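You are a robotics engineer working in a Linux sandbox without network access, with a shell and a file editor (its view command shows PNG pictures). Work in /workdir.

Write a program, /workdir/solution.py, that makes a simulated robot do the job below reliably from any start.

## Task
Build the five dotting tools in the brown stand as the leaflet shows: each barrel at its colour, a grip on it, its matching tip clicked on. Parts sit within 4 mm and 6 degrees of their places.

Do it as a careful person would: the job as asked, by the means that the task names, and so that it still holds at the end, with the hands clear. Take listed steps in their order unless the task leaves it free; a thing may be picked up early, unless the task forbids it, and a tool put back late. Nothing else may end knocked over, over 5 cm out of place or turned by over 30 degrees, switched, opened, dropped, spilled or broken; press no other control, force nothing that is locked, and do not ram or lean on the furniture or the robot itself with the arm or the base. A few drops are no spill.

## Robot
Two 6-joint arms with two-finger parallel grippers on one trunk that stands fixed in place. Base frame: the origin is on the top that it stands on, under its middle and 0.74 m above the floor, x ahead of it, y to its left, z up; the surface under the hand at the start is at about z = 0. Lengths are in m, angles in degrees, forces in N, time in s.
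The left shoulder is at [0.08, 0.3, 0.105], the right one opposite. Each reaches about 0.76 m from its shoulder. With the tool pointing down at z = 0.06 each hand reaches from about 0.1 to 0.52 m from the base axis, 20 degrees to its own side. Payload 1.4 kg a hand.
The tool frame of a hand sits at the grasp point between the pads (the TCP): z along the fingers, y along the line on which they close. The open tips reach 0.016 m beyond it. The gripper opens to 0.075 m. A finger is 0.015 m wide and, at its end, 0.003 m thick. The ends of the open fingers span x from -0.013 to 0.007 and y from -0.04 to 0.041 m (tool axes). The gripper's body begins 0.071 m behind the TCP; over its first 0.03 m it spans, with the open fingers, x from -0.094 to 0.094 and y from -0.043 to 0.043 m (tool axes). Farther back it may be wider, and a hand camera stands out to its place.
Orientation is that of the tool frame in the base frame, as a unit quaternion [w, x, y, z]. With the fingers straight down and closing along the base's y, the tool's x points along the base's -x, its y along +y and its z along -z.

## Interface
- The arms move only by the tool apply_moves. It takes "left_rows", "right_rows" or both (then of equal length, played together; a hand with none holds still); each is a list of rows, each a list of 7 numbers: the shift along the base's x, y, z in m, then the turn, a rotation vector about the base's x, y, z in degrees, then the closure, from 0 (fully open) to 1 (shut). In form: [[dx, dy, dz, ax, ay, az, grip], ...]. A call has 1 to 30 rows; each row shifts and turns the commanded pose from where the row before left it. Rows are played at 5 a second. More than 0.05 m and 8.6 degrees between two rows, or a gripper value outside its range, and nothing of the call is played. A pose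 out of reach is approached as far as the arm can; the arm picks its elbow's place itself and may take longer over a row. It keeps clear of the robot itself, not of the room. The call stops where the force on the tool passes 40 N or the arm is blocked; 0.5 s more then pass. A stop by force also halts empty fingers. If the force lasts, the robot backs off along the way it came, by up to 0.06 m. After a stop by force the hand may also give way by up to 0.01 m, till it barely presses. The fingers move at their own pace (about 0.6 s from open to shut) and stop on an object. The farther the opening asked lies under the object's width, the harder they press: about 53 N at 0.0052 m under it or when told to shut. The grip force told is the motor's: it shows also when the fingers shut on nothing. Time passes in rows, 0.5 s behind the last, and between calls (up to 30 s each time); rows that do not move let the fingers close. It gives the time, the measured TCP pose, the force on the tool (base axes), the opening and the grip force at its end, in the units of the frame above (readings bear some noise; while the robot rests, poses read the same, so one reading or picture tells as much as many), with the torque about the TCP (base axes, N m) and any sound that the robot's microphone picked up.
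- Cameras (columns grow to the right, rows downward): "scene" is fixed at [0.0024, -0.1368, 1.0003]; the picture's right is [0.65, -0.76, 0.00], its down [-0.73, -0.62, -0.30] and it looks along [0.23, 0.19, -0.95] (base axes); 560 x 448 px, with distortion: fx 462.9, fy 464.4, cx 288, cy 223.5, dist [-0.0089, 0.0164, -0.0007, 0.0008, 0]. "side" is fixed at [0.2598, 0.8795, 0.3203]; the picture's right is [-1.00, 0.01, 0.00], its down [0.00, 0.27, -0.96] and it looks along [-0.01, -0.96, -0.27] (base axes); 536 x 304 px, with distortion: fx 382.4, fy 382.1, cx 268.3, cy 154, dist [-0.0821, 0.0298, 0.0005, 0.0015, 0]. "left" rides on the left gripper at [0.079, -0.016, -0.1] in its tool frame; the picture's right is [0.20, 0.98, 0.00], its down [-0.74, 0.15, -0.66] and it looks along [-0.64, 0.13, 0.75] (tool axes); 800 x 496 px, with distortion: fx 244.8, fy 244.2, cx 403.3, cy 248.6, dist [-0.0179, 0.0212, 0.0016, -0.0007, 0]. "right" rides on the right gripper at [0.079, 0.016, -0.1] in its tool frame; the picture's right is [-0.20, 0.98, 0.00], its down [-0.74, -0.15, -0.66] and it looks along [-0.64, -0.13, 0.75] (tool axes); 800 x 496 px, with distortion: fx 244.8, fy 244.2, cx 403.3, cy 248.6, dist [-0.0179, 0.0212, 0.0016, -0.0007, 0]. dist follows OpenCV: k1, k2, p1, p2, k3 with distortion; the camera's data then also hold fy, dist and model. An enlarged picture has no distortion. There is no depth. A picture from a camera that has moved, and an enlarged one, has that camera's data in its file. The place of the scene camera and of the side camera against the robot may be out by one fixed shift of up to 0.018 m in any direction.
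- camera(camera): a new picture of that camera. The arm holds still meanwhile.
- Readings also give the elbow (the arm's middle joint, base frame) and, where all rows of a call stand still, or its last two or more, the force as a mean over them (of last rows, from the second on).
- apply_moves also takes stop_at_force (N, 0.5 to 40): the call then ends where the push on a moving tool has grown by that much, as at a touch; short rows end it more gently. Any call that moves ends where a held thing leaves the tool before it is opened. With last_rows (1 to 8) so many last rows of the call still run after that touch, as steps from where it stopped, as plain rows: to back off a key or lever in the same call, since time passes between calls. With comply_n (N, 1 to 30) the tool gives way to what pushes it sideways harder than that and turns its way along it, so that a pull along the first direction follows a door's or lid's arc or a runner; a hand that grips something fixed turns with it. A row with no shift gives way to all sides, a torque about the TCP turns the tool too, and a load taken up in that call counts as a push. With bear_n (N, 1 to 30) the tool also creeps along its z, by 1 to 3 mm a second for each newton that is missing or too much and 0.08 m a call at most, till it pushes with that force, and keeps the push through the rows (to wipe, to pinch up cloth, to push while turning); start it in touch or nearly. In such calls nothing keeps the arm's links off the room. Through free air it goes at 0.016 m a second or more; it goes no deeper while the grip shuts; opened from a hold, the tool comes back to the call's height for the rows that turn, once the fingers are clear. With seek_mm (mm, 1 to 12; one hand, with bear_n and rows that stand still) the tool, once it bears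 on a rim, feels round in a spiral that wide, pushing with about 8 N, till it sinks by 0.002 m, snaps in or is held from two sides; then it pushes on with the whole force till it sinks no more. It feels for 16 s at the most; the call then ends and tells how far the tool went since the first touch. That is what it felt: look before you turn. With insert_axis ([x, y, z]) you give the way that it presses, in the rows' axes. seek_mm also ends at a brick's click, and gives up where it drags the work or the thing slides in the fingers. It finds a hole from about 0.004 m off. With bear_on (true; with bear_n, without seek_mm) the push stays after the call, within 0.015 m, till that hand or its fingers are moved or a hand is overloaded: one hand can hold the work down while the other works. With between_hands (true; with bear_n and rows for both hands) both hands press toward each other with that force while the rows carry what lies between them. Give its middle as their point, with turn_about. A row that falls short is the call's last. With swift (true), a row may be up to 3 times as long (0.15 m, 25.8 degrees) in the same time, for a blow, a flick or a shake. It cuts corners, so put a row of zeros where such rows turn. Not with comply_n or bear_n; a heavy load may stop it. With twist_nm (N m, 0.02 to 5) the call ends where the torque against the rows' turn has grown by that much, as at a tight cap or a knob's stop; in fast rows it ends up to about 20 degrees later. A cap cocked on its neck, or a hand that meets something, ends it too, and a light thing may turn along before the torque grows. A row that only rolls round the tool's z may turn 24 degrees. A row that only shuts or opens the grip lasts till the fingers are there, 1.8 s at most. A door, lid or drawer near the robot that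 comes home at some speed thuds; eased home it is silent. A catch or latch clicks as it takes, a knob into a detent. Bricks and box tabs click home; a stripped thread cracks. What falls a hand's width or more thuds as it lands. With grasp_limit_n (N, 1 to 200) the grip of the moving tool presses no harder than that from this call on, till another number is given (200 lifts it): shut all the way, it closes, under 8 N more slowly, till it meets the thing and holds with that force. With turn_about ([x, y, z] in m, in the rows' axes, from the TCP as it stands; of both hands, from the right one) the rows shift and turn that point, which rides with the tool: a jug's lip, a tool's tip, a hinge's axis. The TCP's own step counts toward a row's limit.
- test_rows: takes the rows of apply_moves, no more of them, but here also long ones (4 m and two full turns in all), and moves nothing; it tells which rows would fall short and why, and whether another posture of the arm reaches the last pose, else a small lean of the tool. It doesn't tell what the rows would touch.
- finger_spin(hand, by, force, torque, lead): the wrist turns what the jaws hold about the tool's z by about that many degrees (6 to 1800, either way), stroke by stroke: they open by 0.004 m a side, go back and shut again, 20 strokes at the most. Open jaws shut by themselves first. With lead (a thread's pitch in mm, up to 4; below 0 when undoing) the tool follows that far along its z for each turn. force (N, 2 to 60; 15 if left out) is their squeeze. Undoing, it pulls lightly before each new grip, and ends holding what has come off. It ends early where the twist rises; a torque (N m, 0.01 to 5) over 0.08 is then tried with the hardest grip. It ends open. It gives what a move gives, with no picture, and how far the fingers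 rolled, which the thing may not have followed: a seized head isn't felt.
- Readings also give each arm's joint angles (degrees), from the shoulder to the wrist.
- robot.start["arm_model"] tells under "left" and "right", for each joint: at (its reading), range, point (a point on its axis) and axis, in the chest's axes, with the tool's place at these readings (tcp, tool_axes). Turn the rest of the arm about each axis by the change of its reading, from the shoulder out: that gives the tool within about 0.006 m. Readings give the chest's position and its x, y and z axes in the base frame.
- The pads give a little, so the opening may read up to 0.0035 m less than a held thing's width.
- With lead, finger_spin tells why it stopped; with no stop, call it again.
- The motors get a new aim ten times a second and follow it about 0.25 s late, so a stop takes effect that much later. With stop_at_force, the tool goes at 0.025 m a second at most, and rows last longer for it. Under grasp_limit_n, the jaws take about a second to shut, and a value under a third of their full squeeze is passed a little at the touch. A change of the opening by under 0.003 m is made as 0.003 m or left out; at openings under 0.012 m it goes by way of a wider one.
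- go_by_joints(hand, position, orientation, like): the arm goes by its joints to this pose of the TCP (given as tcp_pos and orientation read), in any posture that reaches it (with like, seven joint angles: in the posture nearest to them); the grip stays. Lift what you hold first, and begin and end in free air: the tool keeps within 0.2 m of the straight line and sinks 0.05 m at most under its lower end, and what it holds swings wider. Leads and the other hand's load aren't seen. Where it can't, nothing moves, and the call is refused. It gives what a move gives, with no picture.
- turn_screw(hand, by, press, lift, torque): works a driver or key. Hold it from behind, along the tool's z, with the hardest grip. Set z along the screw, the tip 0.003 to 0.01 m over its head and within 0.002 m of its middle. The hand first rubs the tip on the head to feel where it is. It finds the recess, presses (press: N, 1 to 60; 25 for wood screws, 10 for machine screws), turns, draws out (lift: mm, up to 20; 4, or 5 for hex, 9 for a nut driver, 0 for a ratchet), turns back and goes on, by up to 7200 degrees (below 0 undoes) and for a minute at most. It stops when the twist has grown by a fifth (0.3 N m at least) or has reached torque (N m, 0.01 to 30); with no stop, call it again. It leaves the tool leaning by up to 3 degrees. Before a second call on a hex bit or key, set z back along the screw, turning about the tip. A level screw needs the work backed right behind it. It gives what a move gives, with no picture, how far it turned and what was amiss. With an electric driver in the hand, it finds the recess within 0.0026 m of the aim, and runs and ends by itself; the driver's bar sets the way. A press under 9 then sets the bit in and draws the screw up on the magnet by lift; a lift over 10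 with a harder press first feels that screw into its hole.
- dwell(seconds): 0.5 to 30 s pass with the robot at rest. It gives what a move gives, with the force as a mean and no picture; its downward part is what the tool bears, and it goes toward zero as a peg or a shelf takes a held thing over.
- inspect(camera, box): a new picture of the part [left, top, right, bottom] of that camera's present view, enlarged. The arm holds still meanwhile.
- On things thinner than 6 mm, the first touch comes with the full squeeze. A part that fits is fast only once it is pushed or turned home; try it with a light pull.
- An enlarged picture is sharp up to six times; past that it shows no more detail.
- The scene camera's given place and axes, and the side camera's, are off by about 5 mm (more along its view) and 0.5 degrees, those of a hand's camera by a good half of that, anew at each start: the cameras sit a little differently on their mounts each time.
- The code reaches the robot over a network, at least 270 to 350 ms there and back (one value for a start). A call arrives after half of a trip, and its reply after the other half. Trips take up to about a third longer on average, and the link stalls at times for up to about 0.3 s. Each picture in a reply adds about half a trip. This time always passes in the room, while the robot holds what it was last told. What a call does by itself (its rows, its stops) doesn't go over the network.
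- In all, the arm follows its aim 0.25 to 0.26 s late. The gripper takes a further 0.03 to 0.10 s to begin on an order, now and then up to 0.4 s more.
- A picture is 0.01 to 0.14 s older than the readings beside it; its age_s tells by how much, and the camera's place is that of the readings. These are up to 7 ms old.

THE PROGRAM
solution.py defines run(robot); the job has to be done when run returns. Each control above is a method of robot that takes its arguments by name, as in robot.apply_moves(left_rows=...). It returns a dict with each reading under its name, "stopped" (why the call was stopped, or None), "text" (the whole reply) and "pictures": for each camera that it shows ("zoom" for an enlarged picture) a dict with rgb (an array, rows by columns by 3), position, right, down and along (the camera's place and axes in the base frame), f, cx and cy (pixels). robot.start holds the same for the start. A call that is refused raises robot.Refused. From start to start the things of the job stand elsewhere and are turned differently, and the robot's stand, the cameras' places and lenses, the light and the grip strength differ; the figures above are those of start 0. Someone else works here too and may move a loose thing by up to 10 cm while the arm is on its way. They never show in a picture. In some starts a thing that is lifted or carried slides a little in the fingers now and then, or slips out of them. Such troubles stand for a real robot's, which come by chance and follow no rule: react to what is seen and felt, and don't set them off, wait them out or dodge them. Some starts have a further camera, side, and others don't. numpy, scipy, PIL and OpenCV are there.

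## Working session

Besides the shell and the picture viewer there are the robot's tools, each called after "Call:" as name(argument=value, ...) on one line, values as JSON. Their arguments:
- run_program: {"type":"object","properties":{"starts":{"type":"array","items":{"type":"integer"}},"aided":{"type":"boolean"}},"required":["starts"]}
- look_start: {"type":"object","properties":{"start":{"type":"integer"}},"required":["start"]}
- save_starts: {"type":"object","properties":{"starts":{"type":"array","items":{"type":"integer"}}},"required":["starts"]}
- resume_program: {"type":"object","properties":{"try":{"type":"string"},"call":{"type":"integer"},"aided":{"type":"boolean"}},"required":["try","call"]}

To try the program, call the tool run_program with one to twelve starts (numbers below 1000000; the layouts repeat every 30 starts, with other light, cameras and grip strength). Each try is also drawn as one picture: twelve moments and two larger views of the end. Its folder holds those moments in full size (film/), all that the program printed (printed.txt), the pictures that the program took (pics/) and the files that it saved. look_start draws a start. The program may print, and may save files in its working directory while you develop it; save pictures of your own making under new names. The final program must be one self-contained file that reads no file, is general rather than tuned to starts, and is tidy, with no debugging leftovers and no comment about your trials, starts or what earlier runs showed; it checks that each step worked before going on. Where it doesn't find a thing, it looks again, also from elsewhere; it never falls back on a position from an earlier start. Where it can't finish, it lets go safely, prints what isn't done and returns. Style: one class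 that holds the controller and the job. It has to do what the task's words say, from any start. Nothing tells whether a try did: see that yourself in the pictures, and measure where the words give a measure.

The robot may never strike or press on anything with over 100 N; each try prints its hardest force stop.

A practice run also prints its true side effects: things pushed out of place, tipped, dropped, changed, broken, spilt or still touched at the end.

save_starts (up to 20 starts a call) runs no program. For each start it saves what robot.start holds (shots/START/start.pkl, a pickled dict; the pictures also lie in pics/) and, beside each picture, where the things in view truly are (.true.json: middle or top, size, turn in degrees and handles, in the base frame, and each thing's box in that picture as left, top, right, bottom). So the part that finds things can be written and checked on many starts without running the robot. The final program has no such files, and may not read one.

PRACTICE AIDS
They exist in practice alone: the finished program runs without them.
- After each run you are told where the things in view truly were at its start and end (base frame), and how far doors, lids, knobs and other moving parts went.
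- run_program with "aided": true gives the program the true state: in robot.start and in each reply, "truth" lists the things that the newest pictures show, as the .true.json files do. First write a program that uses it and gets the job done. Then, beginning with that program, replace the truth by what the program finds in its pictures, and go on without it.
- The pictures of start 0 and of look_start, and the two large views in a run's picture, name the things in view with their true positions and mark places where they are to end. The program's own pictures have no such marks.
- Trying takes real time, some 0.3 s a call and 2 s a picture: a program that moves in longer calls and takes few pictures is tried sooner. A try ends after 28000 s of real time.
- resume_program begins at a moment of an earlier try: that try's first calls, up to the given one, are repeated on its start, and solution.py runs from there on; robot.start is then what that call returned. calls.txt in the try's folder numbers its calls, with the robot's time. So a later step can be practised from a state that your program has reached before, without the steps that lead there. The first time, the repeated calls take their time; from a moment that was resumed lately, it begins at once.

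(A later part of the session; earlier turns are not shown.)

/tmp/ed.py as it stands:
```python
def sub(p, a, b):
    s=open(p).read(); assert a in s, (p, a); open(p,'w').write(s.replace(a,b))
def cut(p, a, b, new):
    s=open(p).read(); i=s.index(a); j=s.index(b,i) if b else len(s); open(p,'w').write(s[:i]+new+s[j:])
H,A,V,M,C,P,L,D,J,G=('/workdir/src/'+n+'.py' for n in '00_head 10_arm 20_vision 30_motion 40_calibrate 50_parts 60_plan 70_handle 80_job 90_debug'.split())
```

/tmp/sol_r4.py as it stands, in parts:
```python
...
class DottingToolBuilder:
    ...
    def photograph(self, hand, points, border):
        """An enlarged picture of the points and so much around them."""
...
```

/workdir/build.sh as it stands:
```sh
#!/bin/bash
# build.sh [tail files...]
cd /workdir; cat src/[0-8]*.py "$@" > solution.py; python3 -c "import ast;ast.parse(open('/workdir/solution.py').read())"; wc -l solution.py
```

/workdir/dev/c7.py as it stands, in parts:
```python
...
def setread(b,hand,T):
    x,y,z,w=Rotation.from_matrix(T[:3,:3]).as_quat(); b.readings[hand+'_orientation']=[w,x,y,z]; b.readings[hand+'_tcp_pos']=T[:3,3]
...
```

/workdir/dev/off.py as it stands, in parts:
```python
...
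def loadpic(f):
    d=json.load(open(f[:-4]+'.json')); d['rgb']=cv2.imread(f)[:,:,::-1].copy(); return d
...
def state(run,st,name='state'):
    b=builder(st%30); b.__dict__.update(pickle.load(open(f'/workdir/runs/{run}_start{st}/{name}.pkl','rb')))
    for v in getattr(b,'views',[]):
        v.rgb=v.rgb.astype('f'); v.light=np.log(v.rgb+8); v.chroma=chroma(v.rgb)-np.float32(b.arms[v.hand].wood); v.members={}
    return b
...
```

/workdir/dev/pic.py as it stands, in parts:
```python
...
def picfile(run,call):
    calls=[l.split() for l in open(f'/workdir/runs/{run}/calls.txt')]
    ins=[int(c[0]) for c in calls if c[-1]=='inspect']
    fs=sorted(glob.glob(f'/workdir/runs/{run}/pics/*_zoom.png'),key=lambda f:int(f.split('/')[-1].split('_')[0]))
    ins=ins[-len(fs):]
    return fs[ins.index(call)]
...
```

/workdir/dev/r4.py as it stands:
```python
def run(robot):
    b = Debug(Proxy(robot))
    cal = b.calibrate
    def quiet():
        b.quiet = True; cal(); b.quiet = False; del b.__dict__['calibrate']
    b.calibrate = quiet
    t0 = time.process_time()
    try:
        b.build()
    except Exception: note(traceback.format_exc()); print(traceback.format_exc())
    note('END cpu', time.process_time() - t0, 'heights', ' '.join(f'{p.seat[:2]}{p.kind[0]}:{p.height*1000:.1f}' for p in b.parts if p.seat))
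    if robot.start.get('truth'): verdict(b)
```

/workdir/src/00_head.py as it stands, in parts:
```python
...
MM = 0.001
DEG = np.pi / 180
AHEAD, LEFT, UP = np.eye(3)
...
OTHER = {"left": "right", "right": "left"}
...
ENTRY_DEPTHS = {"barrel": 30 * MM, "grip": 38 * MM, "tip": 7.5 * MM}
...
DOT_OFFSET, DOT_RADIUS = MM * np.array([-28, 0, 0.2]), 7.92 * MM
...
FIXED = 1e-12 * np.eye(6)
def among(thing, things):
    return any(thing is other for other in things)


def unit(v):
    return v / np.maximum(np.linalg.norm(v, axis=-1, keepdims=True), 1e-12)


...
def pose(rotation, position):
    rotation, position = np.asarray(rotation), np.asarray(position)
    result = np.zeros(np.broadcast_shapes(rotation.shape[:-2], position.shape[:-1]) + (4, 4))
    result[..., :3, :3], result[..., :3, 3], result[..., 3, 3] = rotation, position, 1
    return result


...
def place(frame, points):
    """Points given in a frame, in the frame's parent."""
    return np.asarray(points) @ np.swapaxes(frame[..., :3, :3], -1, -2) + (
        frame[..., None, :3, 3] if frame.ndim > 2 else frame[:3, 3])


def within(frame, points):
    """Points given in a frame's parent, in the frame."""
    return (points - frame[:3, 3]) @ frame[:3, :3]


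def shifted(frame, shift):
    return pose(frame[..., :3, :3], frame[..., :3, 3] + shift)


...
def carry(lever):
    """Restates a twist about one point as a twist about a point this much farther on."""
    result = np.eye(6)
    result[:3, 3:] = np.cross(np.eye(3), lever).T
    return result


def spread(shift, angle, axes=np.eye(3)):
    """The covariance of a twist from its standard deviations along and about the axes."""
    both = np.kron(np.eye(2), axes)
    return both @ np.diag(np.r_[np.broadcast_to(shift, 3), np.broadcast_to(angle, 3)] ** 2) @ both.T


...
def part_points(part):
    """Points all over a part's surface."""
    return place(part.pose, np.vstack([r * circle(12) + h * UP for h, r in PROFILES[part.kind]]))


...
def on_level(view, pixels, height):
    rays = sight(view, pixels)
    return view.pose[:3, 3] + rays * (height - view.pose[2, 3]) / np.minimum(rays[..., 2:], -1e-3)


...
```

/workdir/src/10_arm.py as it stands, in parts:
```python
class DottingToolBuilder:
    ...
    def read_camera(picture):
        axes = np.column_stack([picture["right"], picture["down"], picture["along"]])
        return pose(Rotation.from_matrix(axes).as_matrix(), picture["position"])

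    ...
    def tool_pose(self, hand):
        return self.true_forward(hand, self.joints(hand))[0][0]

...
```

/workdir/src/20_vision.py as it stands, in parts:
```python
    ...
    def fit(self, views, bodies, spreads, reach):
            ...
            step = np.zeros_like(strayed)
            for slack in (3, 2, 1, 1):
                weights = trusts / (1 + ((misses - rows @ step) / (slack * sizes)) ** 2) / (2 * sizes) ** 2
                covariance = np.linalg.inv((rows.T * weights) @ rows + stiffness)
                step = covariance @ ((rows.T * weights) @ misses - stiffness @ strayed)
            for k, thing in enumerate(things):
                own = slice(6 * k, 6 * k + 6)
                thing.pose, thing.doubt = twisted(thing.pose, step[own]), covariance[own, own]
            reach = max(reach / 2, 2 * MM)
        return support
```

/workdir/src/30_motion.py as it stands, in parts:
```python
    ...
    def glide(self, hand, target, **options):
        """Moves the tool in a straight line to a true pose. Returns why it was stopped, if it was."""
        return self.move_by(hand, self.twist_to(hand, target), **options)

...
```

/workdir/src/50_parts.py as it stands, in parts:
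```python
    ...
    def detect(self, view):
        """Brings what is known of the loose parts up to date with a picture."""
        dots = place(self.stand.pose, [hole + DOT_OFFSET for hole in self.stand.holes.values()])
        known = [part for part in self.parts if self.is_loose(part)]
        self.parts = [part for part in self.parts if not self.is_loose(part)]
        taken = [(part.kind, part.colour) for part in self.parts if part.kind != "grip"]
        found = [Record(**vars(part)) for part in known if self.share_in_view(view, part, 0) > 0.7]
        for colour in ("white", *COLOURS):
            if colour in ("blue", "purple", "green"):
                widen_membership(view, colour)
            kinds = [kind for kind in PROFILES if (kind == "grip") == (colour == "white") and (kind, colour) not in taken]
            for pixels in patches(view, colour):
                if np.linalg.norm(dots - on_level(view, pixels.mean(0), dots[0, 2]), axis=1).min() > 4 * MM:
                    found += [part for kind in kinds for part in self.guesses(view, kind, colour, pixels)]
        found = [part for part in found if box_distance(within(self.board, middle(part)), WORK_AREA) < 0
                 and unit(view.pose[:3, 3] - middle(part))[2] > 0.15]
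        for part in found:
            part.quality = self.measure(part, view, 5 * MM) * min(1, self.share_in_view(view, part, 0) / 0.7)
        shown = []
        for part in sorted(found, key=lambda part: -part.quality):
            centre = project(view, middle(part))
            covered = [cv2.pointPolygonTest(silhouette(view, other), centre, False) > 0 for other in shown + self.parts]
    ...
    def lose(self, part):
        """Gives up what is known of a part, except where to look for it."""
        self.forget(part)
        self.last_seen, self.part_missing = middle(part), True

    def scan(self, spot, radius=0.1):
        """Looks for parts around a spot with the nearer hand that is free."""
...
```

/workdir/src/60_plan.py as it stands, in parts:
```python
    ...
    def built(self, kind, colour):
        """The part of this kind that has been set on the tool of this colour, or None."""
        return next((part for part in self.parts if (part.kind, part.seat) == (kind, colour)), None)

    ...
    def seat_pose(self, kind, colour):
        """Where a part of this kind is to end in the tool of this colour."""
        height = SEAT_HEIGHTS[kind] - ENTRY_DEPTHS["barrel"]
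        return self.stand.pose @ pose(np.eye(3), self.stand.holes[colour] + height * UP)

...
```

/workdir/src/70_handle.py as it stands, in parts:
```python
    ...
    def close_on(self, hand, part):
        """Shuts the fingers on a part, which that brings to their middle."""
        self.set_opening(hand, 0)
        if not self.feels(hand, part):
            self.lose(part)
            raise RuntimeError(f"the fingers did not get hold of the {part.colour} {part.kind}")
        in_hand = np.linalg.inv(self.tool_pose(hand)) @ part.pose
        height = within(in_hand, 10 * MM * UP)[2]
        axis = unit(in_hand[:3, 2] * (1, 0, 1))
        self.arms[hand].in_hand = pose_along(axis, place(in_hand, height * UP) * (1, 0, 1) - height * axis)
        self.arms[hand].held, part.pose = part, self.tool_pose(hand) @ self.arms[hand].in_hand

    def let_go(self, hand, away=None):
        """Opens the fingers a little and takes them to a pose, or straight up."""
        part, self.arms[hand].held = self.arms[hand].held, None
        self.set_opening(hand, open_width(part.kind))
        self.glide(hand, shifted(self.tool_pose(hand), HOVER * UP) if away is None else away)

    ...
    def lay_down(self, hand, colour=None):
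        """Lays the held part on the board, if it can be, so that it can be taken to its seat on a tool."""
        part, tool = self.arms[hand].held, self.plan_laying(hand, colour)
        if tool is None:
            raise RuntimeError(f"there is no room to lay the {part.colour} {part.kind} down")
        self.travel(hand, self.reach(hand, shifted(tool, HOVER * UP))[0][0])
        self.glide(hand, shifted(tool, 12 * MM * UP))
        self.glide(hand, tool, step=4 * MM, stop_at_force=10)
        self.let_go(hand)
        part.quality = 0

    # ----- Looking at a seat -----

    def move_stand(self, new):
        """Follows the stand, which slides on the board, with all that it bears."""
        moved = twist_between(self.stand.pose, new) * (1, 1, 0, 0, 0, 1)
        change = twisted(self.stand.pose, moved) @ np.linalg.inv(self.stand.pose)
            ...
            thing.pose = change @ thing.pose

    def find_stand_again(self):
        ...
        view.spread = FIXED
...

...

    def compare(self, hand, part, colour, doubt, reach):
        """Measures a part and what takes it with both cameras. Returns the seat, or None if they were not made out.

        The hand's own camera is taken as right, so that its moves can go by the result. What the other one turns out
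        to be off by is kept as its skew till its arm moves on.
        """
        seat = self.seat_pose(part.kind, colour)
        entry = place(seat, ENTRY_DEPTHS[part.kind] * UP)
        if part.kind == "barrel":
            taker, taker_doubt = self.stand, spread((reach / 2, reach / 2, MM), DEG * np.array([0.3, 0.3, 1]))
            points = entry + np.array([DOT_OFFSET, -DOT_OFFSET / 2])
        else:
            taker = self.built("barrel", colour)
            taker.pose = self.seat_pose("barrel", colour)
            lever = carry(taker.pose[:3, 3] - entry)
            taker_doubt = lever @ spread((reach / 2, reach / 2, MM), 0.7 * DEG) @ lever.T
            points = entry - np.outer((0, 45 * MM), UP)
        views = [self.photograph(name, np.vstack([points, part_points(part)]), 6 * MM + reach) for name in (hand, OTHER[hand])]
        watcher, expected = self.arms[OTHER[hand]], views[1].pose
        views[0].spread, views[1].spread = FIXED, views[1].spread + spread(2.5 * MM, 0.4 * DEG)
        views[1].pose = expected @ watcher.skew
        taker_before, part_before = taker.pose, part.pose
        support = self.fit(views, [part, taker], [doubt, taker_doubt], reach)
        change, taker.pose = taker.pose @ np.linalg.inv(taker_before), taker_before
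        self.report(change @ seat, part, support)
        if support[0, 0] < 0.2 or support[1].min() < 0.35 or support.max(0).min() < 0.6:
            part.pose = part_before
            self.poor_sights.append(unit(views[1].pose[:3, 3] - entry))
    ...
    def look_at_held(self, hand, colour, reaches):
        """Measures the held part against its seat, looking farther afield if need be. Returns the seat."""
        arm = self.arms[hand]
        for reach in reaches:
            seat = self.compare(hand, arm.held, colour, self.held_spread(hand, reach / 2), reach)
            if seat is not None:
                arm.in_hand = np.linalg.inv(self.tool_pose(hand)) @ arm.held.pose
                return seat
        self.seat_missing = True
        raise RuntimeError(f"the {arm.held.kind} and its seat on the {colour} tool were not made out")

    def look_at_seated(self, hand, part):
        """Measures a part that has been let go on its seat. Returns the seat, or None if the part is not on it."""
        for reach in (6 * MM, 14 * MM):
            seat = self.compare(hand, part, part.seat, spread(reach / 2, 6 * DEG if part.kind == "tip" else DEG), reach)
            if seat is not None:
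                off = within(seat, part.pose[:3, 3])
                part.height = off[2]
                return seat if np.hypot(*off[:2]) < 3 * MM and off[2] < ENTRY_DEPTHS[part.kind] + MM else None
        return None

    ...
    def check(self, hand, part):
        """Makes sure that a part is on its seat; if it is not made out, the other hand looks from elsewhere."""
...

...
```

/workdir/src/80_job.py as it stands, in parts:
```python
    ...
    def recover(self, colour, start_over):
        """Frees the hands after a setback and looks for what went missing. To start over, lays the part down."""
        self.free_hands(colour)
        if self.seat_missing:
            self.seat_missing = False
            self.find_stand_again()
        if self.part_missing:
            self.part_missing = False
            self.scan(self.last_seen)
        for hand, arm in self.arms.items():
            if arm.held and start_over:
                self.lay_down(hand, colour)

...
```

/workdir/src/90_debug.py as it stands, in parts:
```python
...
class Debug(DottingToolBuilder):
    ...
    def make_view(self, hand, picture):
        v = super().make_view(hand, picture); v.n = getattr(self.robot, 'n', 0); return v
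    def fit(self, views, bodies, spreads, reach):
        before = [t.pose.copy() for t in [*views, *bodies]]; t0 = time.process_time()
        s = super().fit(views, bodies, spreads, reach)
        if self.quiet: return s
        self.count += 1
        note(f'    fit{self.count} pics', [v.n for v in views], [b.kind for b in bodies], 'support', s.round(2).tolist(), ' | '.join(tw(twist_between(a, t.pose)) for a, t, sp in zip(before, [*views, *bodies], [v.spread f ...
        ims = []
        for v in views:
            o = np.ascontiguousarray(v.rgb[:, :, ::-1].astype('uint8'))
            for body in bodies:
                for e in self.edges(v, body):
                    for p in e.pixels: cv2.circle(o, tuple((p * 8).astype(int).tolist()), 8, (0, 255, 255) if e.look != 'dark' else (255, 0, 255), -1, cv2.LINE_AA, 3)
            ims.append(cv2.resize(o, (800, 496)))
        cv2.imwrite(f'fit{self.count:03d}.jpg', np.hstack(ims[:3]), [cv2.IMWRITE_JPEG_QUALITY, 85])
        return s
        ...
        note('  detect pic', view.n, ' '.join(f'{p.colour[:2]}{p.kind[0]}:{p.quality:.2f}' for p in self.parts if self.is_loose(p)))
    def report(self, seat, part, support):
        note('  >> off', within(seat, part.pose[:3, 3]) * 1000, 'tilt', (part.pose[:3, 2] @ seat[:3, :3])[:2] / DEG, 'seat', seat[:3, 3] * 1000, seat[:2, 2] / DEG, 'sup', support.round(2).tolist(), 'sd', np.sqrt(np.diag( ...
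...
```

```bash
cd /workdir && cat > /tmp/e1.py <<'EOF'
exec(open('/tmp/ed.py').read())
sub(V,'''    def fit(self, views, bodies, spreads, reach):
        """Moves the views and the bodies, within their spreads, till the outlines lie on the pictures.

        Returns the share of each body's outline (columns) that each picture (rows) bears out.
        """
        things = [*views, *bodies]
''','''    def fit(self, views, bodies, spreads, reach, riders=()):
        """Moves the views and the bodies, within their spreads, till the outlines lie on the pictures.

        The riders move with the last body. Returns the share of each body's outline (columns) that each picture
        (rows) bears out.
        """
        things = [*views, *bodies]
        ridden = [np.linalg.inv(bodies[-1].pose) @ rider.pose for rider in riders]
''')
sub(V,'''            reach = max(reach / 2, 2 * MM)
''','''            for rider, offset in zip(riders, ridden):
                rider.pose = bodies[-1].pose @ offset
            reach = max(reach / 2, 2 * MM)
''')
cut(D,'    def compare(','    def report(','''    def centre_on_seat(self, part):
        seat = self.seat_pose(part.kind, part.seat)
        height = min(part.height, within(seat, part.pose[:3, 3])[2])
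        part.pose = shifted(seat, np.clip(height, 0, ENTRY_DEPTHS[part.kind]) * UP)

    def compare(self, hand, part, colour, doubt, reach):
        """Measures a part and what takes it with both cameras. Returns the seat, or None if they were not made out.

        The hand's own camera is taken as right, so that its moves can go by the result. What the other one turns out
        to be off by is kept as its skew till its arm moves on. The doubt of a seated part is against what takes it.
        """
        seated = [other for other in self.parts if other.seat and other is not self.arms[hand].held]
        for other in seated:
            self.centre_on_seat(other)
        seat = self.seat_pose(part.kind, colour)
        entry = place(seat, ENTRY_DEPTHS[part.kind] * UP)
        if part.kind == "barrel":
            taker, taker_doubt = self.stand, spread((reach / 2, reach / 2, MM), DEG * np.array([0.3, 0.3, 1]))
            points = entry + np.array([DOT_OFFSET, -DOT_OFFSET / 2])
        else:
            taker = self.built("barrel", colour)
            lever = carry(taker.pose[:3, 3] - entry)
            taker_doubt = lever @ spread((reach / 2, reach / 2, MM), 0.7 * DEG) @ lever.T
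            points = entry - np.outer((0, 45 * MM), UP)
        together = np.eye(12)
        together[:6, 6:] = among(part, seated) * carry(part.pose[:3, 3] - taker.pose[:3, 3])
        points = np.vstack([points, part_points(part)])
        views = [self.photograph(name, points, 6 * MM + reach) for name in (hand, OTHER[hand])]
        watcher, expected = self.arms[OTHER[hand]], views[1].pose
        views[0].spread, views[1].spread = FIXED, views[1].spread + spread(2.5 * MM, 0.4 * DEG)
        views[1].pose = expected @ watcher.skew
        riders = [other for other in seated if not among(other, (part, taker))]
        taker_before, part_before = taker.pose, part.pose
        support = self.fit(views, [part, taker], [together @ block_diag(doubt, taker_doubt) @ together.T], reach, riders)
        change = taker.pose @ np.linalg.inv(taker_before)
        for thing in (taker, *riders):
            thing.pose = np.linalg.inv(change) @ thing.pose
        self.report(change @ seat, part, support)
        self.seat_missing = support[1, 1] < 0.35 or support[:, 1].max() < 0.45
        in_both = among(part, seated) or (support[:, 0] > (0.2, 0.35)).all()
        if self.seat_missing or not in_both or support[:, 0].max() < 0.58:
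            part.pose = part_before
            self.poor_sights.append(unit(views[1].pose[:3, 3] - entry))
            return None
        watcher.skew = np.linalg.inv(expected) @ views[1].pose
        measured, shift = part.pose, place(change, entry) - entry
        self.move_stand(change @ self.stand.pose if taker is self.stand else shifted(self.stand.pose, shift))
        part.pose = measured
        return change @ seat

''')
sub(D,'''        self.seat_missing = True
        raise RuntimeError(f"the {arm.held.kind} and''','''        raise RuntimeError(f"the {arm.held.kind} and''')
sub(D,'''            seat = self.compare(hand, part, part.seat, spread(reach / 2, 6 * DEG if part.kind == "tip" else DEG), reach)
''','''            doubt = spread((0.6 * MM, 0.6 * MM, reach / 2), 6 * DEG if part.kind == "tip" else DEG)
            seat = self.compare(hand, part, part.seat, doubt, reach)
''')
sub(D,'''                self.lose(part)
                raise RuntimeError(f"the {part.kind} is not on the {part.seat} tool")''','''                if not self.seat_missing:
                    self.lose(part)
                raise RuntimeError(f"the {part.kind} is not seen on the {part.seat} tool")''')
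sub(D,'''                break
        self.let_go(hand)
        self.check(hand, part)
''','''                break
        if part.kind == "barrel":
            self.draw_stand_back(hand, colour)
        self.let_go(hand)
        self.check(hand, part)

    def draw_stand_back(self, hand, colour):
        """Undoes, by the held barrel that stands in it, the few millimetres that the stand has been rubbed along."""
        back = place(self.board - self.stand.pose, self.stand.holes[colour]) * (1, 1, 0)
        if 1.5 * MM < np.linalg.norm(back) < 12 * MM:
            self.glide(hand, shifted(self.tool_pose(hand), back + MM * unit(back) + MM * UP), step=2 * MM)
''')
sub(J,'''        if self.seat_missing:
            self.seat_missing = False
            self.find_stand_again()
        if self.part_missing:
            self.part_missing = False
            self.scan(self.last_seen)
''','''        part_missing, seat_missing = self.part_missing, self.seat_missing
        self.part_missing = self.seat_missing = False
        if part_missing or seat_missing:
            self.find_stand_again()
        if part_missing:
            self.scan(self.last_seen)
''')
sub(P,'''        dots = place(self.stand.pose, [hole + DOT_OFFSET for hole in self.stand.holes.values()])
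        known =''','''        known =''')
sub(P,'''                if np.linalg.norm(dots - on_level(view, pixels.mean(0), dots[0, 2]), axis=1).min() > 4 * MM:
''','''                spot = within(self.stand.pose, on_level(view, pixels.mean(0), self.stand.pose[2, 3])) - DOT_OFFSET
                if all(np.linalg.norm(spot - hole) > (11 if name == colour else 4) * MM
                       for name, hole in self.stand.holes.items()):
''')
sub(G,"def fit(self, views, bodies, spreads, reach):","def fit(self, views, bodies, spreads, reach, riders=()):")
sub(G,"s = super().fit(views, bodies, spreads, reach)","s = super().fit(views, bodies, spreads, reach, riders)")
sub(G,"[v.spread for v in views] + spreads)","[v.spread for v in views] + spreads * 2)")
EOF
python3 /tmp/e1.py && ./build.sh src/90_debug.py dev/r4.py
cat > dev/w5.py <<'EOF'
# replays compare() for a seated part: run:start:state:hand:kind:colour:height reach,call ...
import sys; __name__='x'
exec(open('/workdir/dev/c7.py').read())
run,st,name,hand,kind,colour,height=sys.argv[1].split(':'); st=int(st); b=state(run,st,name); ims=[]
b.report=lambda seat,part,sup: print('  off',within(seat,part.pose[:3,3])*1000,'tilt',(part.pose[:3,2]@seat[:3,:3])[:2]/DEG,'seat',seat[:3,3]*1000,sup.round(2).tolist(),'sd',np.sqrt(np.diag(part.doubt))[:3]*1000)
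part=b.arms[hand].held; b.arms[hand].held=None; part.seat=colour; s0=b.stand.pose; P0=[(p,p.pose) for p in b.parts]
for a in sys.argv[2:]:
    reach,call,dx,dy=map(float,a.split(',')); call=int(call); P={h:loadpic(picfile(f'{run}_start{st}',call+k)) for k,h in enumerate((hand,OTHER[hand]))}
    for h,p in P.items(): setread(b,h,b.read_camera(p)@np.linalg.inv(b.arms[h].read_mount)); b.arms[h].skew=np.eye(4)
    b.readings[OTHER[hand]+'_opening']=.075; b.readings[hand+'_opening']=.026
    b.move_stand(shifted(s0,MM*np.array([dx,dy,0]))); part.pose=shifted(b.seat_pose(kind,colour),float(height)*MM*UP); part.height=np.inf
    b.photograph=lambda h,*a: b.make_view(h,P[h])
    print(a,b.compare(hand,part,colour,spread((.6*MM,.6*MM,reach*MM/2),6*DEG if kind=='tip' else DEG),reach*MM) is not None)
EOF
python3 dev/w5.py 024:10:st447:right:tip:green:4.4 6,463,0,0 6,463,3,3 6,463,-4,2 14,465,6,6 6,468,3,3 14,470,-8,3
python3 dev/w5.py 024:28:st553:right:tip:blue:1 6,568,0,0 6,568,4,0 14,570,4,0 6,573,4,0
python3 dev/w5.py 024:19:st287:right:grip:blue:0 6,306,0,0 6,306,2,2 6,306,-2,-3 14,308,0,0 14,308,5,-5
echo absent; python3 dev/w5.py 024:19:st287:right:grip:blue:0 6,290,0,0 14,290,0,0;  python3 dev/w5.py 024:10:st447:right:tip:green:4.4 6,451,0,0 14,451,0,0
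```

```text
1899 solution.py
  off [0.   0.06 4.99] tilt [-1.02 -3.24] seat [266.06   6.73 123.28] [[0.94, 1.0], [0.9, 0.98]] sd [0.37 0.21 0.12]
6,463,0,0 True
  off [-0.01  0.05  5.01] tilt [-1.04 -3.26] seat [266.16   6.79 123.28] [[0.94, 1.0], [0.9, 0.99]] sd [0.38 0.21 0.13]
6,463,3,3 True
  off [0.02 0.06 4.97] tilt [-1.   -3.25] seat [265.98   6.69 123.27] [[0.94, 1.0], [0.9, 0.96]] sd [0.37 0.21 0.12]
6,463,-4,2 True
  off [0.01 0.05 5.06] tilt [-0.99 -3.24] seat [266.14   6.71 123.22] [[0.94, 1.0], [0.9, 0.99]] sd [0.41 0.23 0.14]
14,465,6,6 True
  off [-0.09 -0.01  5.08] tilt [-1.14 -3.42] seat [266.49   6.55 123.29] [[0.96, 1.0], [0.86, 0.88]] sd [0.37 0.2  0.12]
6,468,3,3 True
  off [0.1  0.09 5.11] tilt [-0.87 -3.37] seat [266.29   6.41 123.23] [[0.94, 1.0], [0.86, 0.96]] sd [0.39 0.22 0.13]
14,470,-8,3 True
  off [0.05 0.07 4.73] tilt [-1.99 -2.15] seat [264.52 -86.91 123.76] [[0.84, 1.0], [0.86, 0.92]] sd [0.37 0.27 0.06]
6,568,0,0 True
  off [0.03 0.06 4.73] tilt [-2.03 -2.08] seat [264.62 -86.84 123.76] [[0.88, 1.0], [0.86, 0.92]] sd [0.37 0.27 0.06]
6,568,4,0 True
  off [0.06 0.06 4.98] tilt [-1.94 -2.06] seat [264.52 -86.82 123.43] [[0.88, 1.0], [0.91, 0.94]] sd [0.39 0.29 0.06]
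14,570,4,0 True
  off [0.   0.02 4.68] tilt [-1.5  -1.75] seat [264.56 -86.84 123.76] [[0.87, 1.0], [0.9, 0.95]] sd [0.36 0.26 0.05]
6,573,4,0 True
  off [ 0.28 -0.07 -0.09] tilt [-0.06 -0.23] seat [266.78 111.11  92.02] [[0.91, 0.95], [0.73, 0.98]] sd [0.18 0.23 0.32]
6,306,0,0 True
  off [ 0.27 -0.08 -0.1 ] tilt [-0.06 -0.23] seat [266.83 111.17  91.94] [[0.91, 0.95], [0.73, 0.96]] sd [0.18 0.23 0.32]
6,306,2,2 True
  off [ 0.28 -0.07 -0.09] tilt [-0.06 -0.21] seat [266.73 111.04  92.1 ] [[0.91, 0.95], [0.73, 1.0]] sd [0.18 0.23 0.32]
6,306,-2,-3 True
  off [ 0.27 -0.11 -0.11] tilt [-0.   -0.12] seat [266.83 111.28  91.86] [[0.88, 0.94], [0.72, 0.96]] sd [0.21 0.27 0.36]
14,308,0,0 True
  off [ 0.27 -0.11 -0.11] tilt [ 0.   -0.12] seat [266.83 111.28  91.86] [[0.88, 0.94], [0.72, 0.96]] sd [0.21 0.27 0.36]
14,308,5,-5 True
absent
  off [0.69 3.46 0.56] tilt [-0.27  1.48] seat [266.29 111.02  91.78] [[0.05, 0.98], [0.42, 0.95]] sd [0.46 0.55 0.63]
6,290,0,0 False
  off [ 2.12 -0.28  0.3 ] tilt [ 1.1  -0.16] seat [266.99 111.76  91.17] [[0.13, 0.97], [0.13, 0.93]] sd [0.41 0.55 0.67]
14,290,0,0 False
  off [-0.19  0.03  6.42] tilt [-7.94  2.84] seat [265.77   6.93 123.43] [[0.05, 0.95], [0.03, 1.0]] sd [1.16 0.84 0.88]
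6,451,0,0 False
  off [ 0.6  -0.16 28.19] tilt [-0.3   0.21] seat [266.26   7.13 121.89] [[0.69, 0.88], [0.83, 1.0]] sd [0.52 0.3  0.36]
14,451,0,0 True
```

Call:
run_program(starts=[7,9,11,13,14,15], aided=true)

```text
start 7: the program ran to its end; ended at 899 s after 597 calls; force stops 0; side effects: none; picture: runs/025_start7/film.png
truly, at the start (base frame, m): red tool barrel middle [0.319, 0.273, 0.024], turned 90.0 degrees; white ribbed grip middle [0.39, -0.137, 0.024], turned -52.0 degrees; yellow tool barrel middle [0.319, 0.357, 0.024], turned 90.0 degrees; white ribbed grip middle [0.348, -0.213, 0.024], turned -90.0 degrees; green tool barrel middle [0.319, 0.189, 0.024], turned 90.0 degrees; white ribbed grip middle [0.391, -0.239, 0.024], turned 30.0 degrees; blue tool barrel middle [0.319, 0.315, 0.024], turned 90.0 degrees; white ribbed grip middle [0.36, -0.308, 0.024], turned 65.0 degrees; purple tool barrel middle [0.319, 0.231, 0.024], turned 90.0 degrees; white ribbed grip middle [0.412, -0.326, 0.024], turned 89.0 degrees; red ball tip middle [0.222, -0.305, 0.014], turned -177.0 degrees; yellow ball tip middle [0.22, -0.163, 0.014], turned -15.0 degrees; green ball tip middle [0.253, -0.416, 0.005], turned -59.0 degrees; blue ball tip middle [0.235, -0.218, 0.014], turned -60.0 degrees; purple ball tip middle [0.285, -0.277, 0.015], turned 41.0 degrees; tool work board middle [0.348, 0.009, 0.012], turned -90.0 degrees
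truly, at the end (base frame, m): red tool barrel middle [0.314, 0.102, 0.075], turned 40.0 degrees; white ribbed grip middle [0.314, -0.083, 0.108], turned -41.0 degrees; yellow tool barrel middle [0.314, 0.055, 0.075], turned 50.0 degrees; white ribbed grip middle [0.314, 0.055, 0.108], turned -55.0 degrees; green tool barrel middle [0.314, 0.01, 0.075], turned 39.0 degrees; white ribbed grip middle [0.314, 0.102, 0.108], turned 82.0 degrees; blue tool barrel middle [0.313, -0.037, 0.075], turned 40.0 degrees; white ribbed grip middle [0.313, -0.037, 0.108], turned 108.0 degrees; purple tool barrel middle [0.314, -0.083, 0.075], turned 29.0 degrees; white ribbed grip middle [0.314, 0.009, 0.108], turned 145.0 degrees; red ball tip middle [0.314, 0.102, 0.142], turned 141.0 degrees; yellow ball tip middle [0.314, 0.055, 0.142], turned -117.0 degrees; green ball tip middle [0.313, 0.01, 0.143], turned 83.0 degrees; blue ball tip middle [0.313, -0.037, 0.144], turned -130.0 degrees; purple ball tip middle [0.314, -0.083, 0.143], turned -152.0 degrees; brown tool stand middle [0.308, 0.009, 0.029], turned -90.0 degrees

start 9: the program ran to its end; ended at 908 s after 606 calls; force stops 0; side effects: none; picture: runs/025_start9/film.png
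truly, at the start (base frame, m): red tool barrel middle [0.319, 0.373, 0.024], turned 90.0 degrees; white ribbed grip middle [0.408, 0.016, 0.024], turned 91.0 degrees; yellow tool barrel middle [0.319, 0.457, 0.024], turned 90.0 degrees; white ribbed grip middle [0.406, -0.131, 0.024], turned -19.0 degrees; green tool barrel middle [0.319, 0.289, 0.024], turned 90.0 degrees; white ribbed grip middle [0.408, -0.171, 0.024], turned 14.0 degrees; blue tool barrel middle [0.319, 0.415, 0.024], turned 90.0 degrees; white ribbed grip middle [0.348, -0.197, 0.024], turned -90.0 degrees; purple tool barrel middle [0.319, 0.331, 0.024], turned 90.0 degrees; white ribbed grip middle [0.348, -0.239, 0.024], turned -90.0 degrees; red ball tip middle [0.283, -0.197, 0.028], turned -90.0 degrees; yellow ball tip middle [0.255, -0.043, 0.014], turned 153.0 degrees; green ball tip middle [0.265, -0.243, 0.014], turned -87.0 degrees; blue ball tip middle [0.283, -0.113, 0.029], turned -90.0 degrees; purple ball tip middle [0.283, -0.155, 0.029], turned -90.0 degrees; tool work board middle [0.348, 0.109, 0.012], turned -90.0 degrees
truly, at the end (base frame, m): red tool barrel middle [0.313, 0.201, 0.075], turned 100.0 degrees; white ribbed grip middle [0.313, 0.109, 0.108], turned 107.0 degrees; yellow tool barrel middle [0.313, 0.155, 0.075], turned 101.0 degrees; white ribbed grip middle [0.313, 0.155, 0.108], turned 10.0 degrees; green tool barrel middle [0.313, 0.109, 0.075], turned 71.0 degrees; white ribbed grip middle [0.314, 0.017, 0.108], turned 32.0 degrees; blue tool barrel middle [0.313, 0.063, 0.075], turned 49.0 degrees; white ribbed grip middle [0.314, 0.063, 0.108], turned -59.0 degrees; purple tool barrel middle [0.314, 0.017, 0.075], turned 51.0 degrees; white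 ribbed grip middle [0.313, 0.201, 0.108], turned -72.0 degrees; red ball tip middle [0.312, 0.201, 0.142], turned -30.0 degrees; yellow ball tip middle [0.313, 0.155, 0.142], turned -130.0 degrees; green ball tip middle [0.313, 0.109, 0.142], turned -104.0 degrees; blue ball tip middle [0.313, 0.063, 0.143], turned -70.0 degrees; purple ball tip middle [0.314, 0.017, 0.143], turned -59.0 degrees; brown tool stand middle [0.308, 0.109, 0.029], turned -90.0 degrees

start 11: the program ran to its end; ended at 1210 s after 735 calls; force stops 0; side effects: none; picture: runs/025_start11/film.png
truly, at the start (base frame, m): red tool barrel middle [0.319, 0.373, 0.024], turned 90.0 degrees; white ribbed grip middle [0.339, -0.04, 0.024], turned 65.0 degrees; yellow tool barrel middle [0.319, 0.457, 0.024], turned 90.0 degrees; white ribbed grip middle [0.369, -0.121, 0.024], turned -177.0 degrees; green tool barrel middle [0.319, 0.289, 0.024], turned 90.0 degrees; white ribbed grip middle [0.348, -0.155, 0.024], turned -90.0 degrees; blue tool barrel middle [0.319, 0.415, 0.024], turned 90.0 degrees; white ribbed grip middle [0.383, -0.205, 0.024], turned 158.0 degrees; purple tool barrel middle [0.319, 0.331, 0.024], turned 90.0 degrees; white ribbed grip middle [0.381, -0.244, 0.024], turned -26.0 degrees; red ball tip middle [0.202, -0.188, 0.013], turned 161.0 degrees; yellow ball tip middle [0.181, -0.039, 0.009], turned 149.0 degrees; green ball tip middle [0.291, -0.255, 0.014], turned 104.0 degrees; blue ball tip middle [0.228, -0.103, 0.014], turned 36.0 degrees; purple ball tip middle [0.283, -0.155, 0.029], turned -90.0 degrees; tool work board middle [0.348, 0.109, 0.012], turned -90.0 degrees
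truly, at the end (base frame, m): red tool barrel middle [0.313, 0.202, 0.075], turned 42.0 degrees; white ribbed grip middle [0.313, 0.063, 0.108], turned 83.0 degrees; yellow tool barrel middle [0.313, 0.156, 0.075], turned 115.0 degrees; white ribbed grip middle [0.313, 0.018, 0.108], turned -154.0 degrees; green tool barrel middle [0.313, 0.11, 0.075], turned 90.0 degrees; white ribbed grip middle [0.313, 0.202, 0.108], turned -62.0 degrees; blue tool barrel middle [0.313, 0.063, 0.075], turned 29.0 degrees; white ribbed grip middle [0.313, 0.156, 0.108], turned -157.0 degrees; purple tool barrel middle [0.313, 0.018, 0.075], turned 39.0 degrees; white ribbed grip middle [0.313, 0.11, 0.108], turned 21.0 degrees; red ball tip middle [0.313, 0.202, 0.142], turned -132.0 degrees; yellow ball tip middle [0.313, 0.156, 0.143], turned -116.0 degrees; green ball tip middle [0.313, 0.11, 0.142], turned -148.0 degrees; blue ball tip middle [0.501, 0.115, 0.012], turned -122.0 degrees; purple ball tip middle [0.313, 0.018, 0.143], turned -60.0 degrees; brown tool stand middle [0.307, 0.11, 0.029], turned -90.0 degrees
Not done: the blue tool's tip is not in its place.

start 13: the program ran to its end; ended at 874 s after 597 calls; force stops 0; side effects: none; picture: runs/025_start13/film.png
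truly, at the start (base frame, m): red tool barrel middle [0.319, 0.273, 0.024], turned 90.0 degrees; white ribbed grip middle [0.379, -0.179, 0.024], turned -38.0 degrees; yellow tool barrel middle [0.319, 0.357, 0.024], turned 90.0 degrees; white ribbed grip middle [0.348, -0.213, 0.024], turned -90.0 degrees; green tool barrel middle [0.319, 0.189, 0.024], turned 90.0 degrees; white ribbed grip middle [0.323, -0.253, 0.024], turned -172.0 degrees; blue tool barrel middle [0.319, 0.315, 0.024], turned 90.0 degrees; white ribbed grip middle [0.327, -0.325, 0.024], turned 121.0 degrees; purple tool barrel middle [0.319, 0.231, 0.024], turned 90.0 degrees; white ribbed grip middle [0.327, -0.364, 0.024], turned -90.0 degrees; red ball tip middle [0.285, -0.287, 0.014], turned 143.0 degrees; yellow ball tip middle [0.242, -0.188, 0.014], turned -95.0 degrees; green ball tip middle [0.217, -0.377, 0.014], turned -80.0 degrees; blue ball tip middle [0.302, -0.209, 0.014], turned -65.0 degrees; purple ball tip middle [0.212, -0.256, 0.015], turned -124.0 degrees; tool work board middle [0.348, 0.009, 0.012], turned -90.0 degrees
truly, at the end (base frame, m): red tool barrel middle [0.314, 0.103, 0.075], turned 40.0 degrees; white ribbed grip middle [0.314, 0.103, 0.108], turned 0.0 degrees; yellow tool barrel middle [0.314, 0.057, 0.075], turned 30.0 degrees; white ribbed grip middle [0.314, 0.057, 0.108], turned -62.0 degrees; green tool barrel middle [0.313, 0.011, 0.075], turned 40.0 degrees; white ribbed grip middle [0.312, -0.081, 0.108], turned -142.0 degrees; blue tool barrel middle [0.313, -0.035, 0.075], turned 40.0 degrees; white ribbed grip middle [0.313, -0.035, 0.108], turned 164.0 degrees; purple tool barrel middle [0.312, -0.081, 0.075], turned 29.0 degrees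; white ribbed grip middle [0.313, 0.011, 0.108], turned -14.0 degrees; red ball tip middle [0.314, 0.103, 0.142], turned -157.0 degrees; yellow ball tip middle [0.313, 0.058, 0.142], turned -116.0 degrees; green ball tip middle [0.313, 0.011, 0.143], turned -129.0 degrees; blue ball tip middle [0.312, -0.034, 0.143], turned -153.0 degrees; purple ball tip middle [0.312, -0.081, 0.143], turned -119.0 degrees; brown tool stand middle [0.307, 0.011, 0.029], turned -91.0 degrees

start 14: the program ran to its end; ended at 953 s after 637 calls; force stops 0; side effects: none; picture: runs/025_start14/film.png
truly, at the start (base frame, m): red tool barrel middle [0.319, 0.273, 0.024], turned 90.0 degrees; white ribbed grip middle [0.414, -0.176, 0.024], turned -124.0 degrees; yellow tool barrel middle [0.319, 0.357, 0.024], turned 90.0 degrees; white ribbed grip middle [0.348, -0.213, 0.024], turned -90.0 degrees; green tool barrel middle [0.319, 0.189, 0.024], turned 90.0 degrees; white ribbed grip middle [0.419, -0.272, 0.024], turned 170.0 degrees; blue tool barrel middle [0.319, 0.315, 0.024], turned 90.0 degrees; white ribbed grip middle [0.413, -0.306, 0.024], turned 28.0 degrees; purple tool barrel middle [0.319, 0.231, 0.024], turned 90.0 degrees; white ribbed grip middle [0.328, -0.385, 0.024], turned 79.0 degrees; red ball tip middle [0.228, -0.305, 0.014], turned 174.0 degrees; yellow ball tip middle [0.283, -0.171, 0.028], turned -90.0 degrees; green ball tip middle [0.25, -0.355, 0.014], turned 91.0 degrees; blue ball tip middle [0.287, -0.201, 0.014], turned 50.0 degrees; purple ball tip middle [0.253, -0.245, 0.015], turned 23.0 degrees; tool work board middle [0.348, 0.009, 0.012], turned -90.0 degrees
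truly, at the end (base frame, m): red tool barrel middle [0.316, 0.1, 0.075], turned 70.0 degrees; white ribbed grip middle [0.316, 0.101, 0.108], turned -95.0 degrees; yellow tool barrel middle [0.315, 0.054, 0.075], turned 51.0 degrees; white ribbed grip middle [0.315, 0.054, 0.108], turned -44.0 degrees; green tool barrel middle [0.314, 0.009, 0.075], turned 40.0 degrees; white ribbed grip middle [0.313, -0.084, 0.108], turned -151.0 degrees; blue tool barrel middle [0.314, -0.038, 0.075], turned 39.0 degrees; white ribbed grip middle [0.315, 0.009, 0.108], turned 73.0 degrees; purple tool barrel middle [0.313, -0.084, 0.075], turned 30.0 degrees; white ribbed grip middle [0.314, -0.038, 0.108], turned 138.0 degrees; red ball tip middle [0.315, 0.1, 0.142], turned -148.0 degrees; yellow ball tip middle [0.315, 0.055, 0.143], turned -51.0 degrees; green ball tip middle [0.314, 0.009, 0.143], turned -141.0 degrees; blue ball tip middle [0.314, -0.038, 0.143], turned -161.0 degrees; purple ball tip middle [0.313, -0.084, 0.144], turned -154.0 degrees; brown tool stand middle [0.309, 0.008, 0.029], turned -91.0 degrees

start 15: the program ran to its end; ended at 917 s after 634 calls; force stops 0; side effects: none; picture: runs/025_start15/film.png
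truly, at the start (base frame, m): red tool barrel middle [0.269, 0.223, 0.024], turned 90.0 degrees; white ribbed grip middle [0.335, -0.178, 0.024], turned 147.0 degrees; yellow tool barrel middle [0.269, 0.307, 0.024], turned 90.0 degrees; white ribbed grip middle [0.367, -0.274, 0.024], turned -130.0 degrees; green tool barrel middle [0.269, 0.139, 0.024], turned 90.0 degrees; white ribbed grip middle [0.324, -0.302, 0.024], turned -69.0 degrees; blue tool barrel middle [0.269, 0.265, 0.024], turned 90.0 degrees; white ribbed grip middle [0.301, -0.38, 0.024], turned -87.0 degrees; purple tool barrel middle [0.269, 0.181, 0.024], turned 90.0 degrees; white ribbed grip middle [0.302, -0.421, 0.024], turned 56.0 degrees; red ball tip middle [0.204, -0.336, 0.014], turned -172.0 degrees; yellow ball tip middle [0.233, -0.221, 0.028], turned -90.0 degrees; green ball tip middle [0.239, -0.449, 0.009], turned -16.0 degrees; blue ball tip middle [0.233, -0.263, 0.029], turned -90.0 degrees; purple ball tip middle [0.233, -0.305, 0.029], turned -90.0 degrees; tool set leaflet middle [0.565, -0.043, 0.133], turned -89.0 degrees
truly, at the end (base frame, m): red tool barrel middle [0.265, 0.05, 0.075], turned 49.0 degrees; white ribbed grip middle [0.265, 0.05, 0.108], turned 179.0 degrees; yellow tool barrel middle [0.265, 0.003, 0.075], turned 40.0 degrees; white ribbed grip middle [0.265, 0.003, 0.108], turned -78.0 degrees; green tool barrel middle [0.265, -0.043, 0.075], turned 29.0 degrees; white ribbed grip middle [0.265, -0.134, 0.108], turned -26.0 degrees; blue tool barrel middle [0.265, -0.088, 0.075], turned 29.0 degrees; white ribbed grip middle [0.265, -0.043, 0.108], turned -17.0 degrees; purple tool barrel middle [0.265, -0.134, 0.075], turned 28.0 degrees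; white ribbed grip middle [0.265, -0.088, 0.108], turned 138.0 degrees; red ball tip middle [0.265, 0.05, 0.142], turned -120.0 degrees; yellow ball tip middle [0.265, 0.003, 0.142], turned -10.0 degrees; green ball tip middle [0.265, -0.043, 0.142], turned -27.0 degrees; blue ball tip middle [0.265, -0.088, 0.143], turned 0.0 degrees; purple ball tip middle [0.265, -0.134, 0.143], turned -9.0 degrees; brown tool stand middle [0.259, -0.042, 0.029], turned -90.0 degrees
```

```bash
cd /workdir && for s in 7 9 11 13 14 15; do echo "== $s"; grep -n "SETBACK\|DOUBTED\|END\|REPLAN\|STAGED\|NOTE" runs/025_start$s/notes.txt | cut -c1-200; done
```

```text
== 7
346:TAKE right red tip [ 223.86 -306.14   15.3 ] [-0.97 -0.06 -0.23] cost 0.52 grasp pitch 103 STAGED
475:TAKE right green tip [ 254.86 -419.6     6.33] [-0.95  0.24 -0.21] cost 0.14 grasp pitch 90 STAGED
663:END cpu 86.428699303 heights pub:1.0 blb:0.4 grb:0.1 yeb:0.0 reb:0.1 reg:0.0 yeg:0.0 grg:-0.0 blg:0.3 pug:0.9 ret:-1.3 yet:-0.9 grt:-0.9 blt:0.1 put:-1.7
== 9
334:SETBACK 310 the white grip slipped out of the fingers
671:END cpu 85.50600922800001 heights pub:-0.0 blb:-0.1 grb:0.3 yeb:0.1 reb:0.6 reg:-0.1 yeg:0.1 grg:-0.1 blg:-0.1 pug:-0.2 ret:-0.9 yet:-0.7 grt:-1.1 blt:-0.4 put:0.3
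== 11
636:SETBACK 581 the blue tip slipped out of the fingers
652:SETBACK 595 the tip is not seen on the blue tool
675:SETBACK 616 no hand can get at a tip for the blue tool
682:SETBACK 621 no hand can get at a tip for the blue tool
688:SETBACK 625 no hand can get at a tip for the blue tool
769:SETBACK 685 no hand can get at a tip for the blue tool
776:SETBACK 690 no hand can get at a tip for the blue tool
782:SETBACK 694 no hand can get at a tip for the blue tool
788:SETBACK 698 no hand can get at a tip for the blue tool
794:SETBACK 702 no hand can get at a tip for the blue tool
815:SETBACK 708 no hand can get at a tip for the blue tool
821:SETBACK 712 no hand can get at a tip for the blue tool
827:SETBACK 716 no hand can get at a tip for the blue tool
833:SETBACK 720 no hand can get at a tip for the blue tool
839:SETBACK 724 no hand can get at a tip for the blue tool
861:END cpu 148.413551282 heights pub:-0.1 blb:0.0 grb:-0.7 yeb:-0.2 reb:-0.0 reg:-0.2 yeg:-0.1 grg:-0.1 blg:-0.1 pug:-0.2 ret:-0.8 yet:-0.2 grt:-0.9 put:-0.8
== 13
355:TAKE right red tip [ 289.4  -287.92   15.42] [-0.83  0.52 -0.21] cost 0.1 grasp pitch 90 STAGED
660:END cpu 87.413917703 heights pub:0.3 blb:0.1 grb:0.3 yeb:0.0 reb:-0.0 reg:-0.1 yeg:-0.1 grg:0.1 blg:-0.1 pug:0.2 ret:-1.0 yet:-1.3 grt:0.5 blt:-1.3 put:-1.5
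== 14
378:TAKE right red tip [ 232.15 -308.46   15.25] [-0.96  0.1  -0.24] cost 0.52 grasp pitch 103 STAGED
397:  REPLAN
399:TAKE right red tip [ 324.01 -199.28   15.21] [-0.01  0.97 -0.26] cost 0.64 grasp pitch 103 STAGED
706:END cpu 94.493395256 heights pub:0.2 blb:-0.3 grb:-0.2 yeb:0.0 reb:0.0 reg:-0.1 yeg:-0.0 grg:0.1 blg:0.0 pug:0.2 ret:-1.0 yet:-0.2 grt:-0.9 blt:-1.2 put:-0.1
== 15
386:TAKE right red tip [ 207.97 -339.94   15.36] [-0.81  0.54 -0.24] cost 0.53 grasp pitch 103 STAGED
697:END cpu 96.060585903 heights pub:0.3 blb:-0.0 grb:0.3 yeb:0.3 reb:0.2 reg:-0.1 yeg:-0.0 grg:0.2 blg:-0.1 pug:0.2 ret:-1.2 yet:-1.5 grt:-1.2 blt:-1.1 put:-0.9
```

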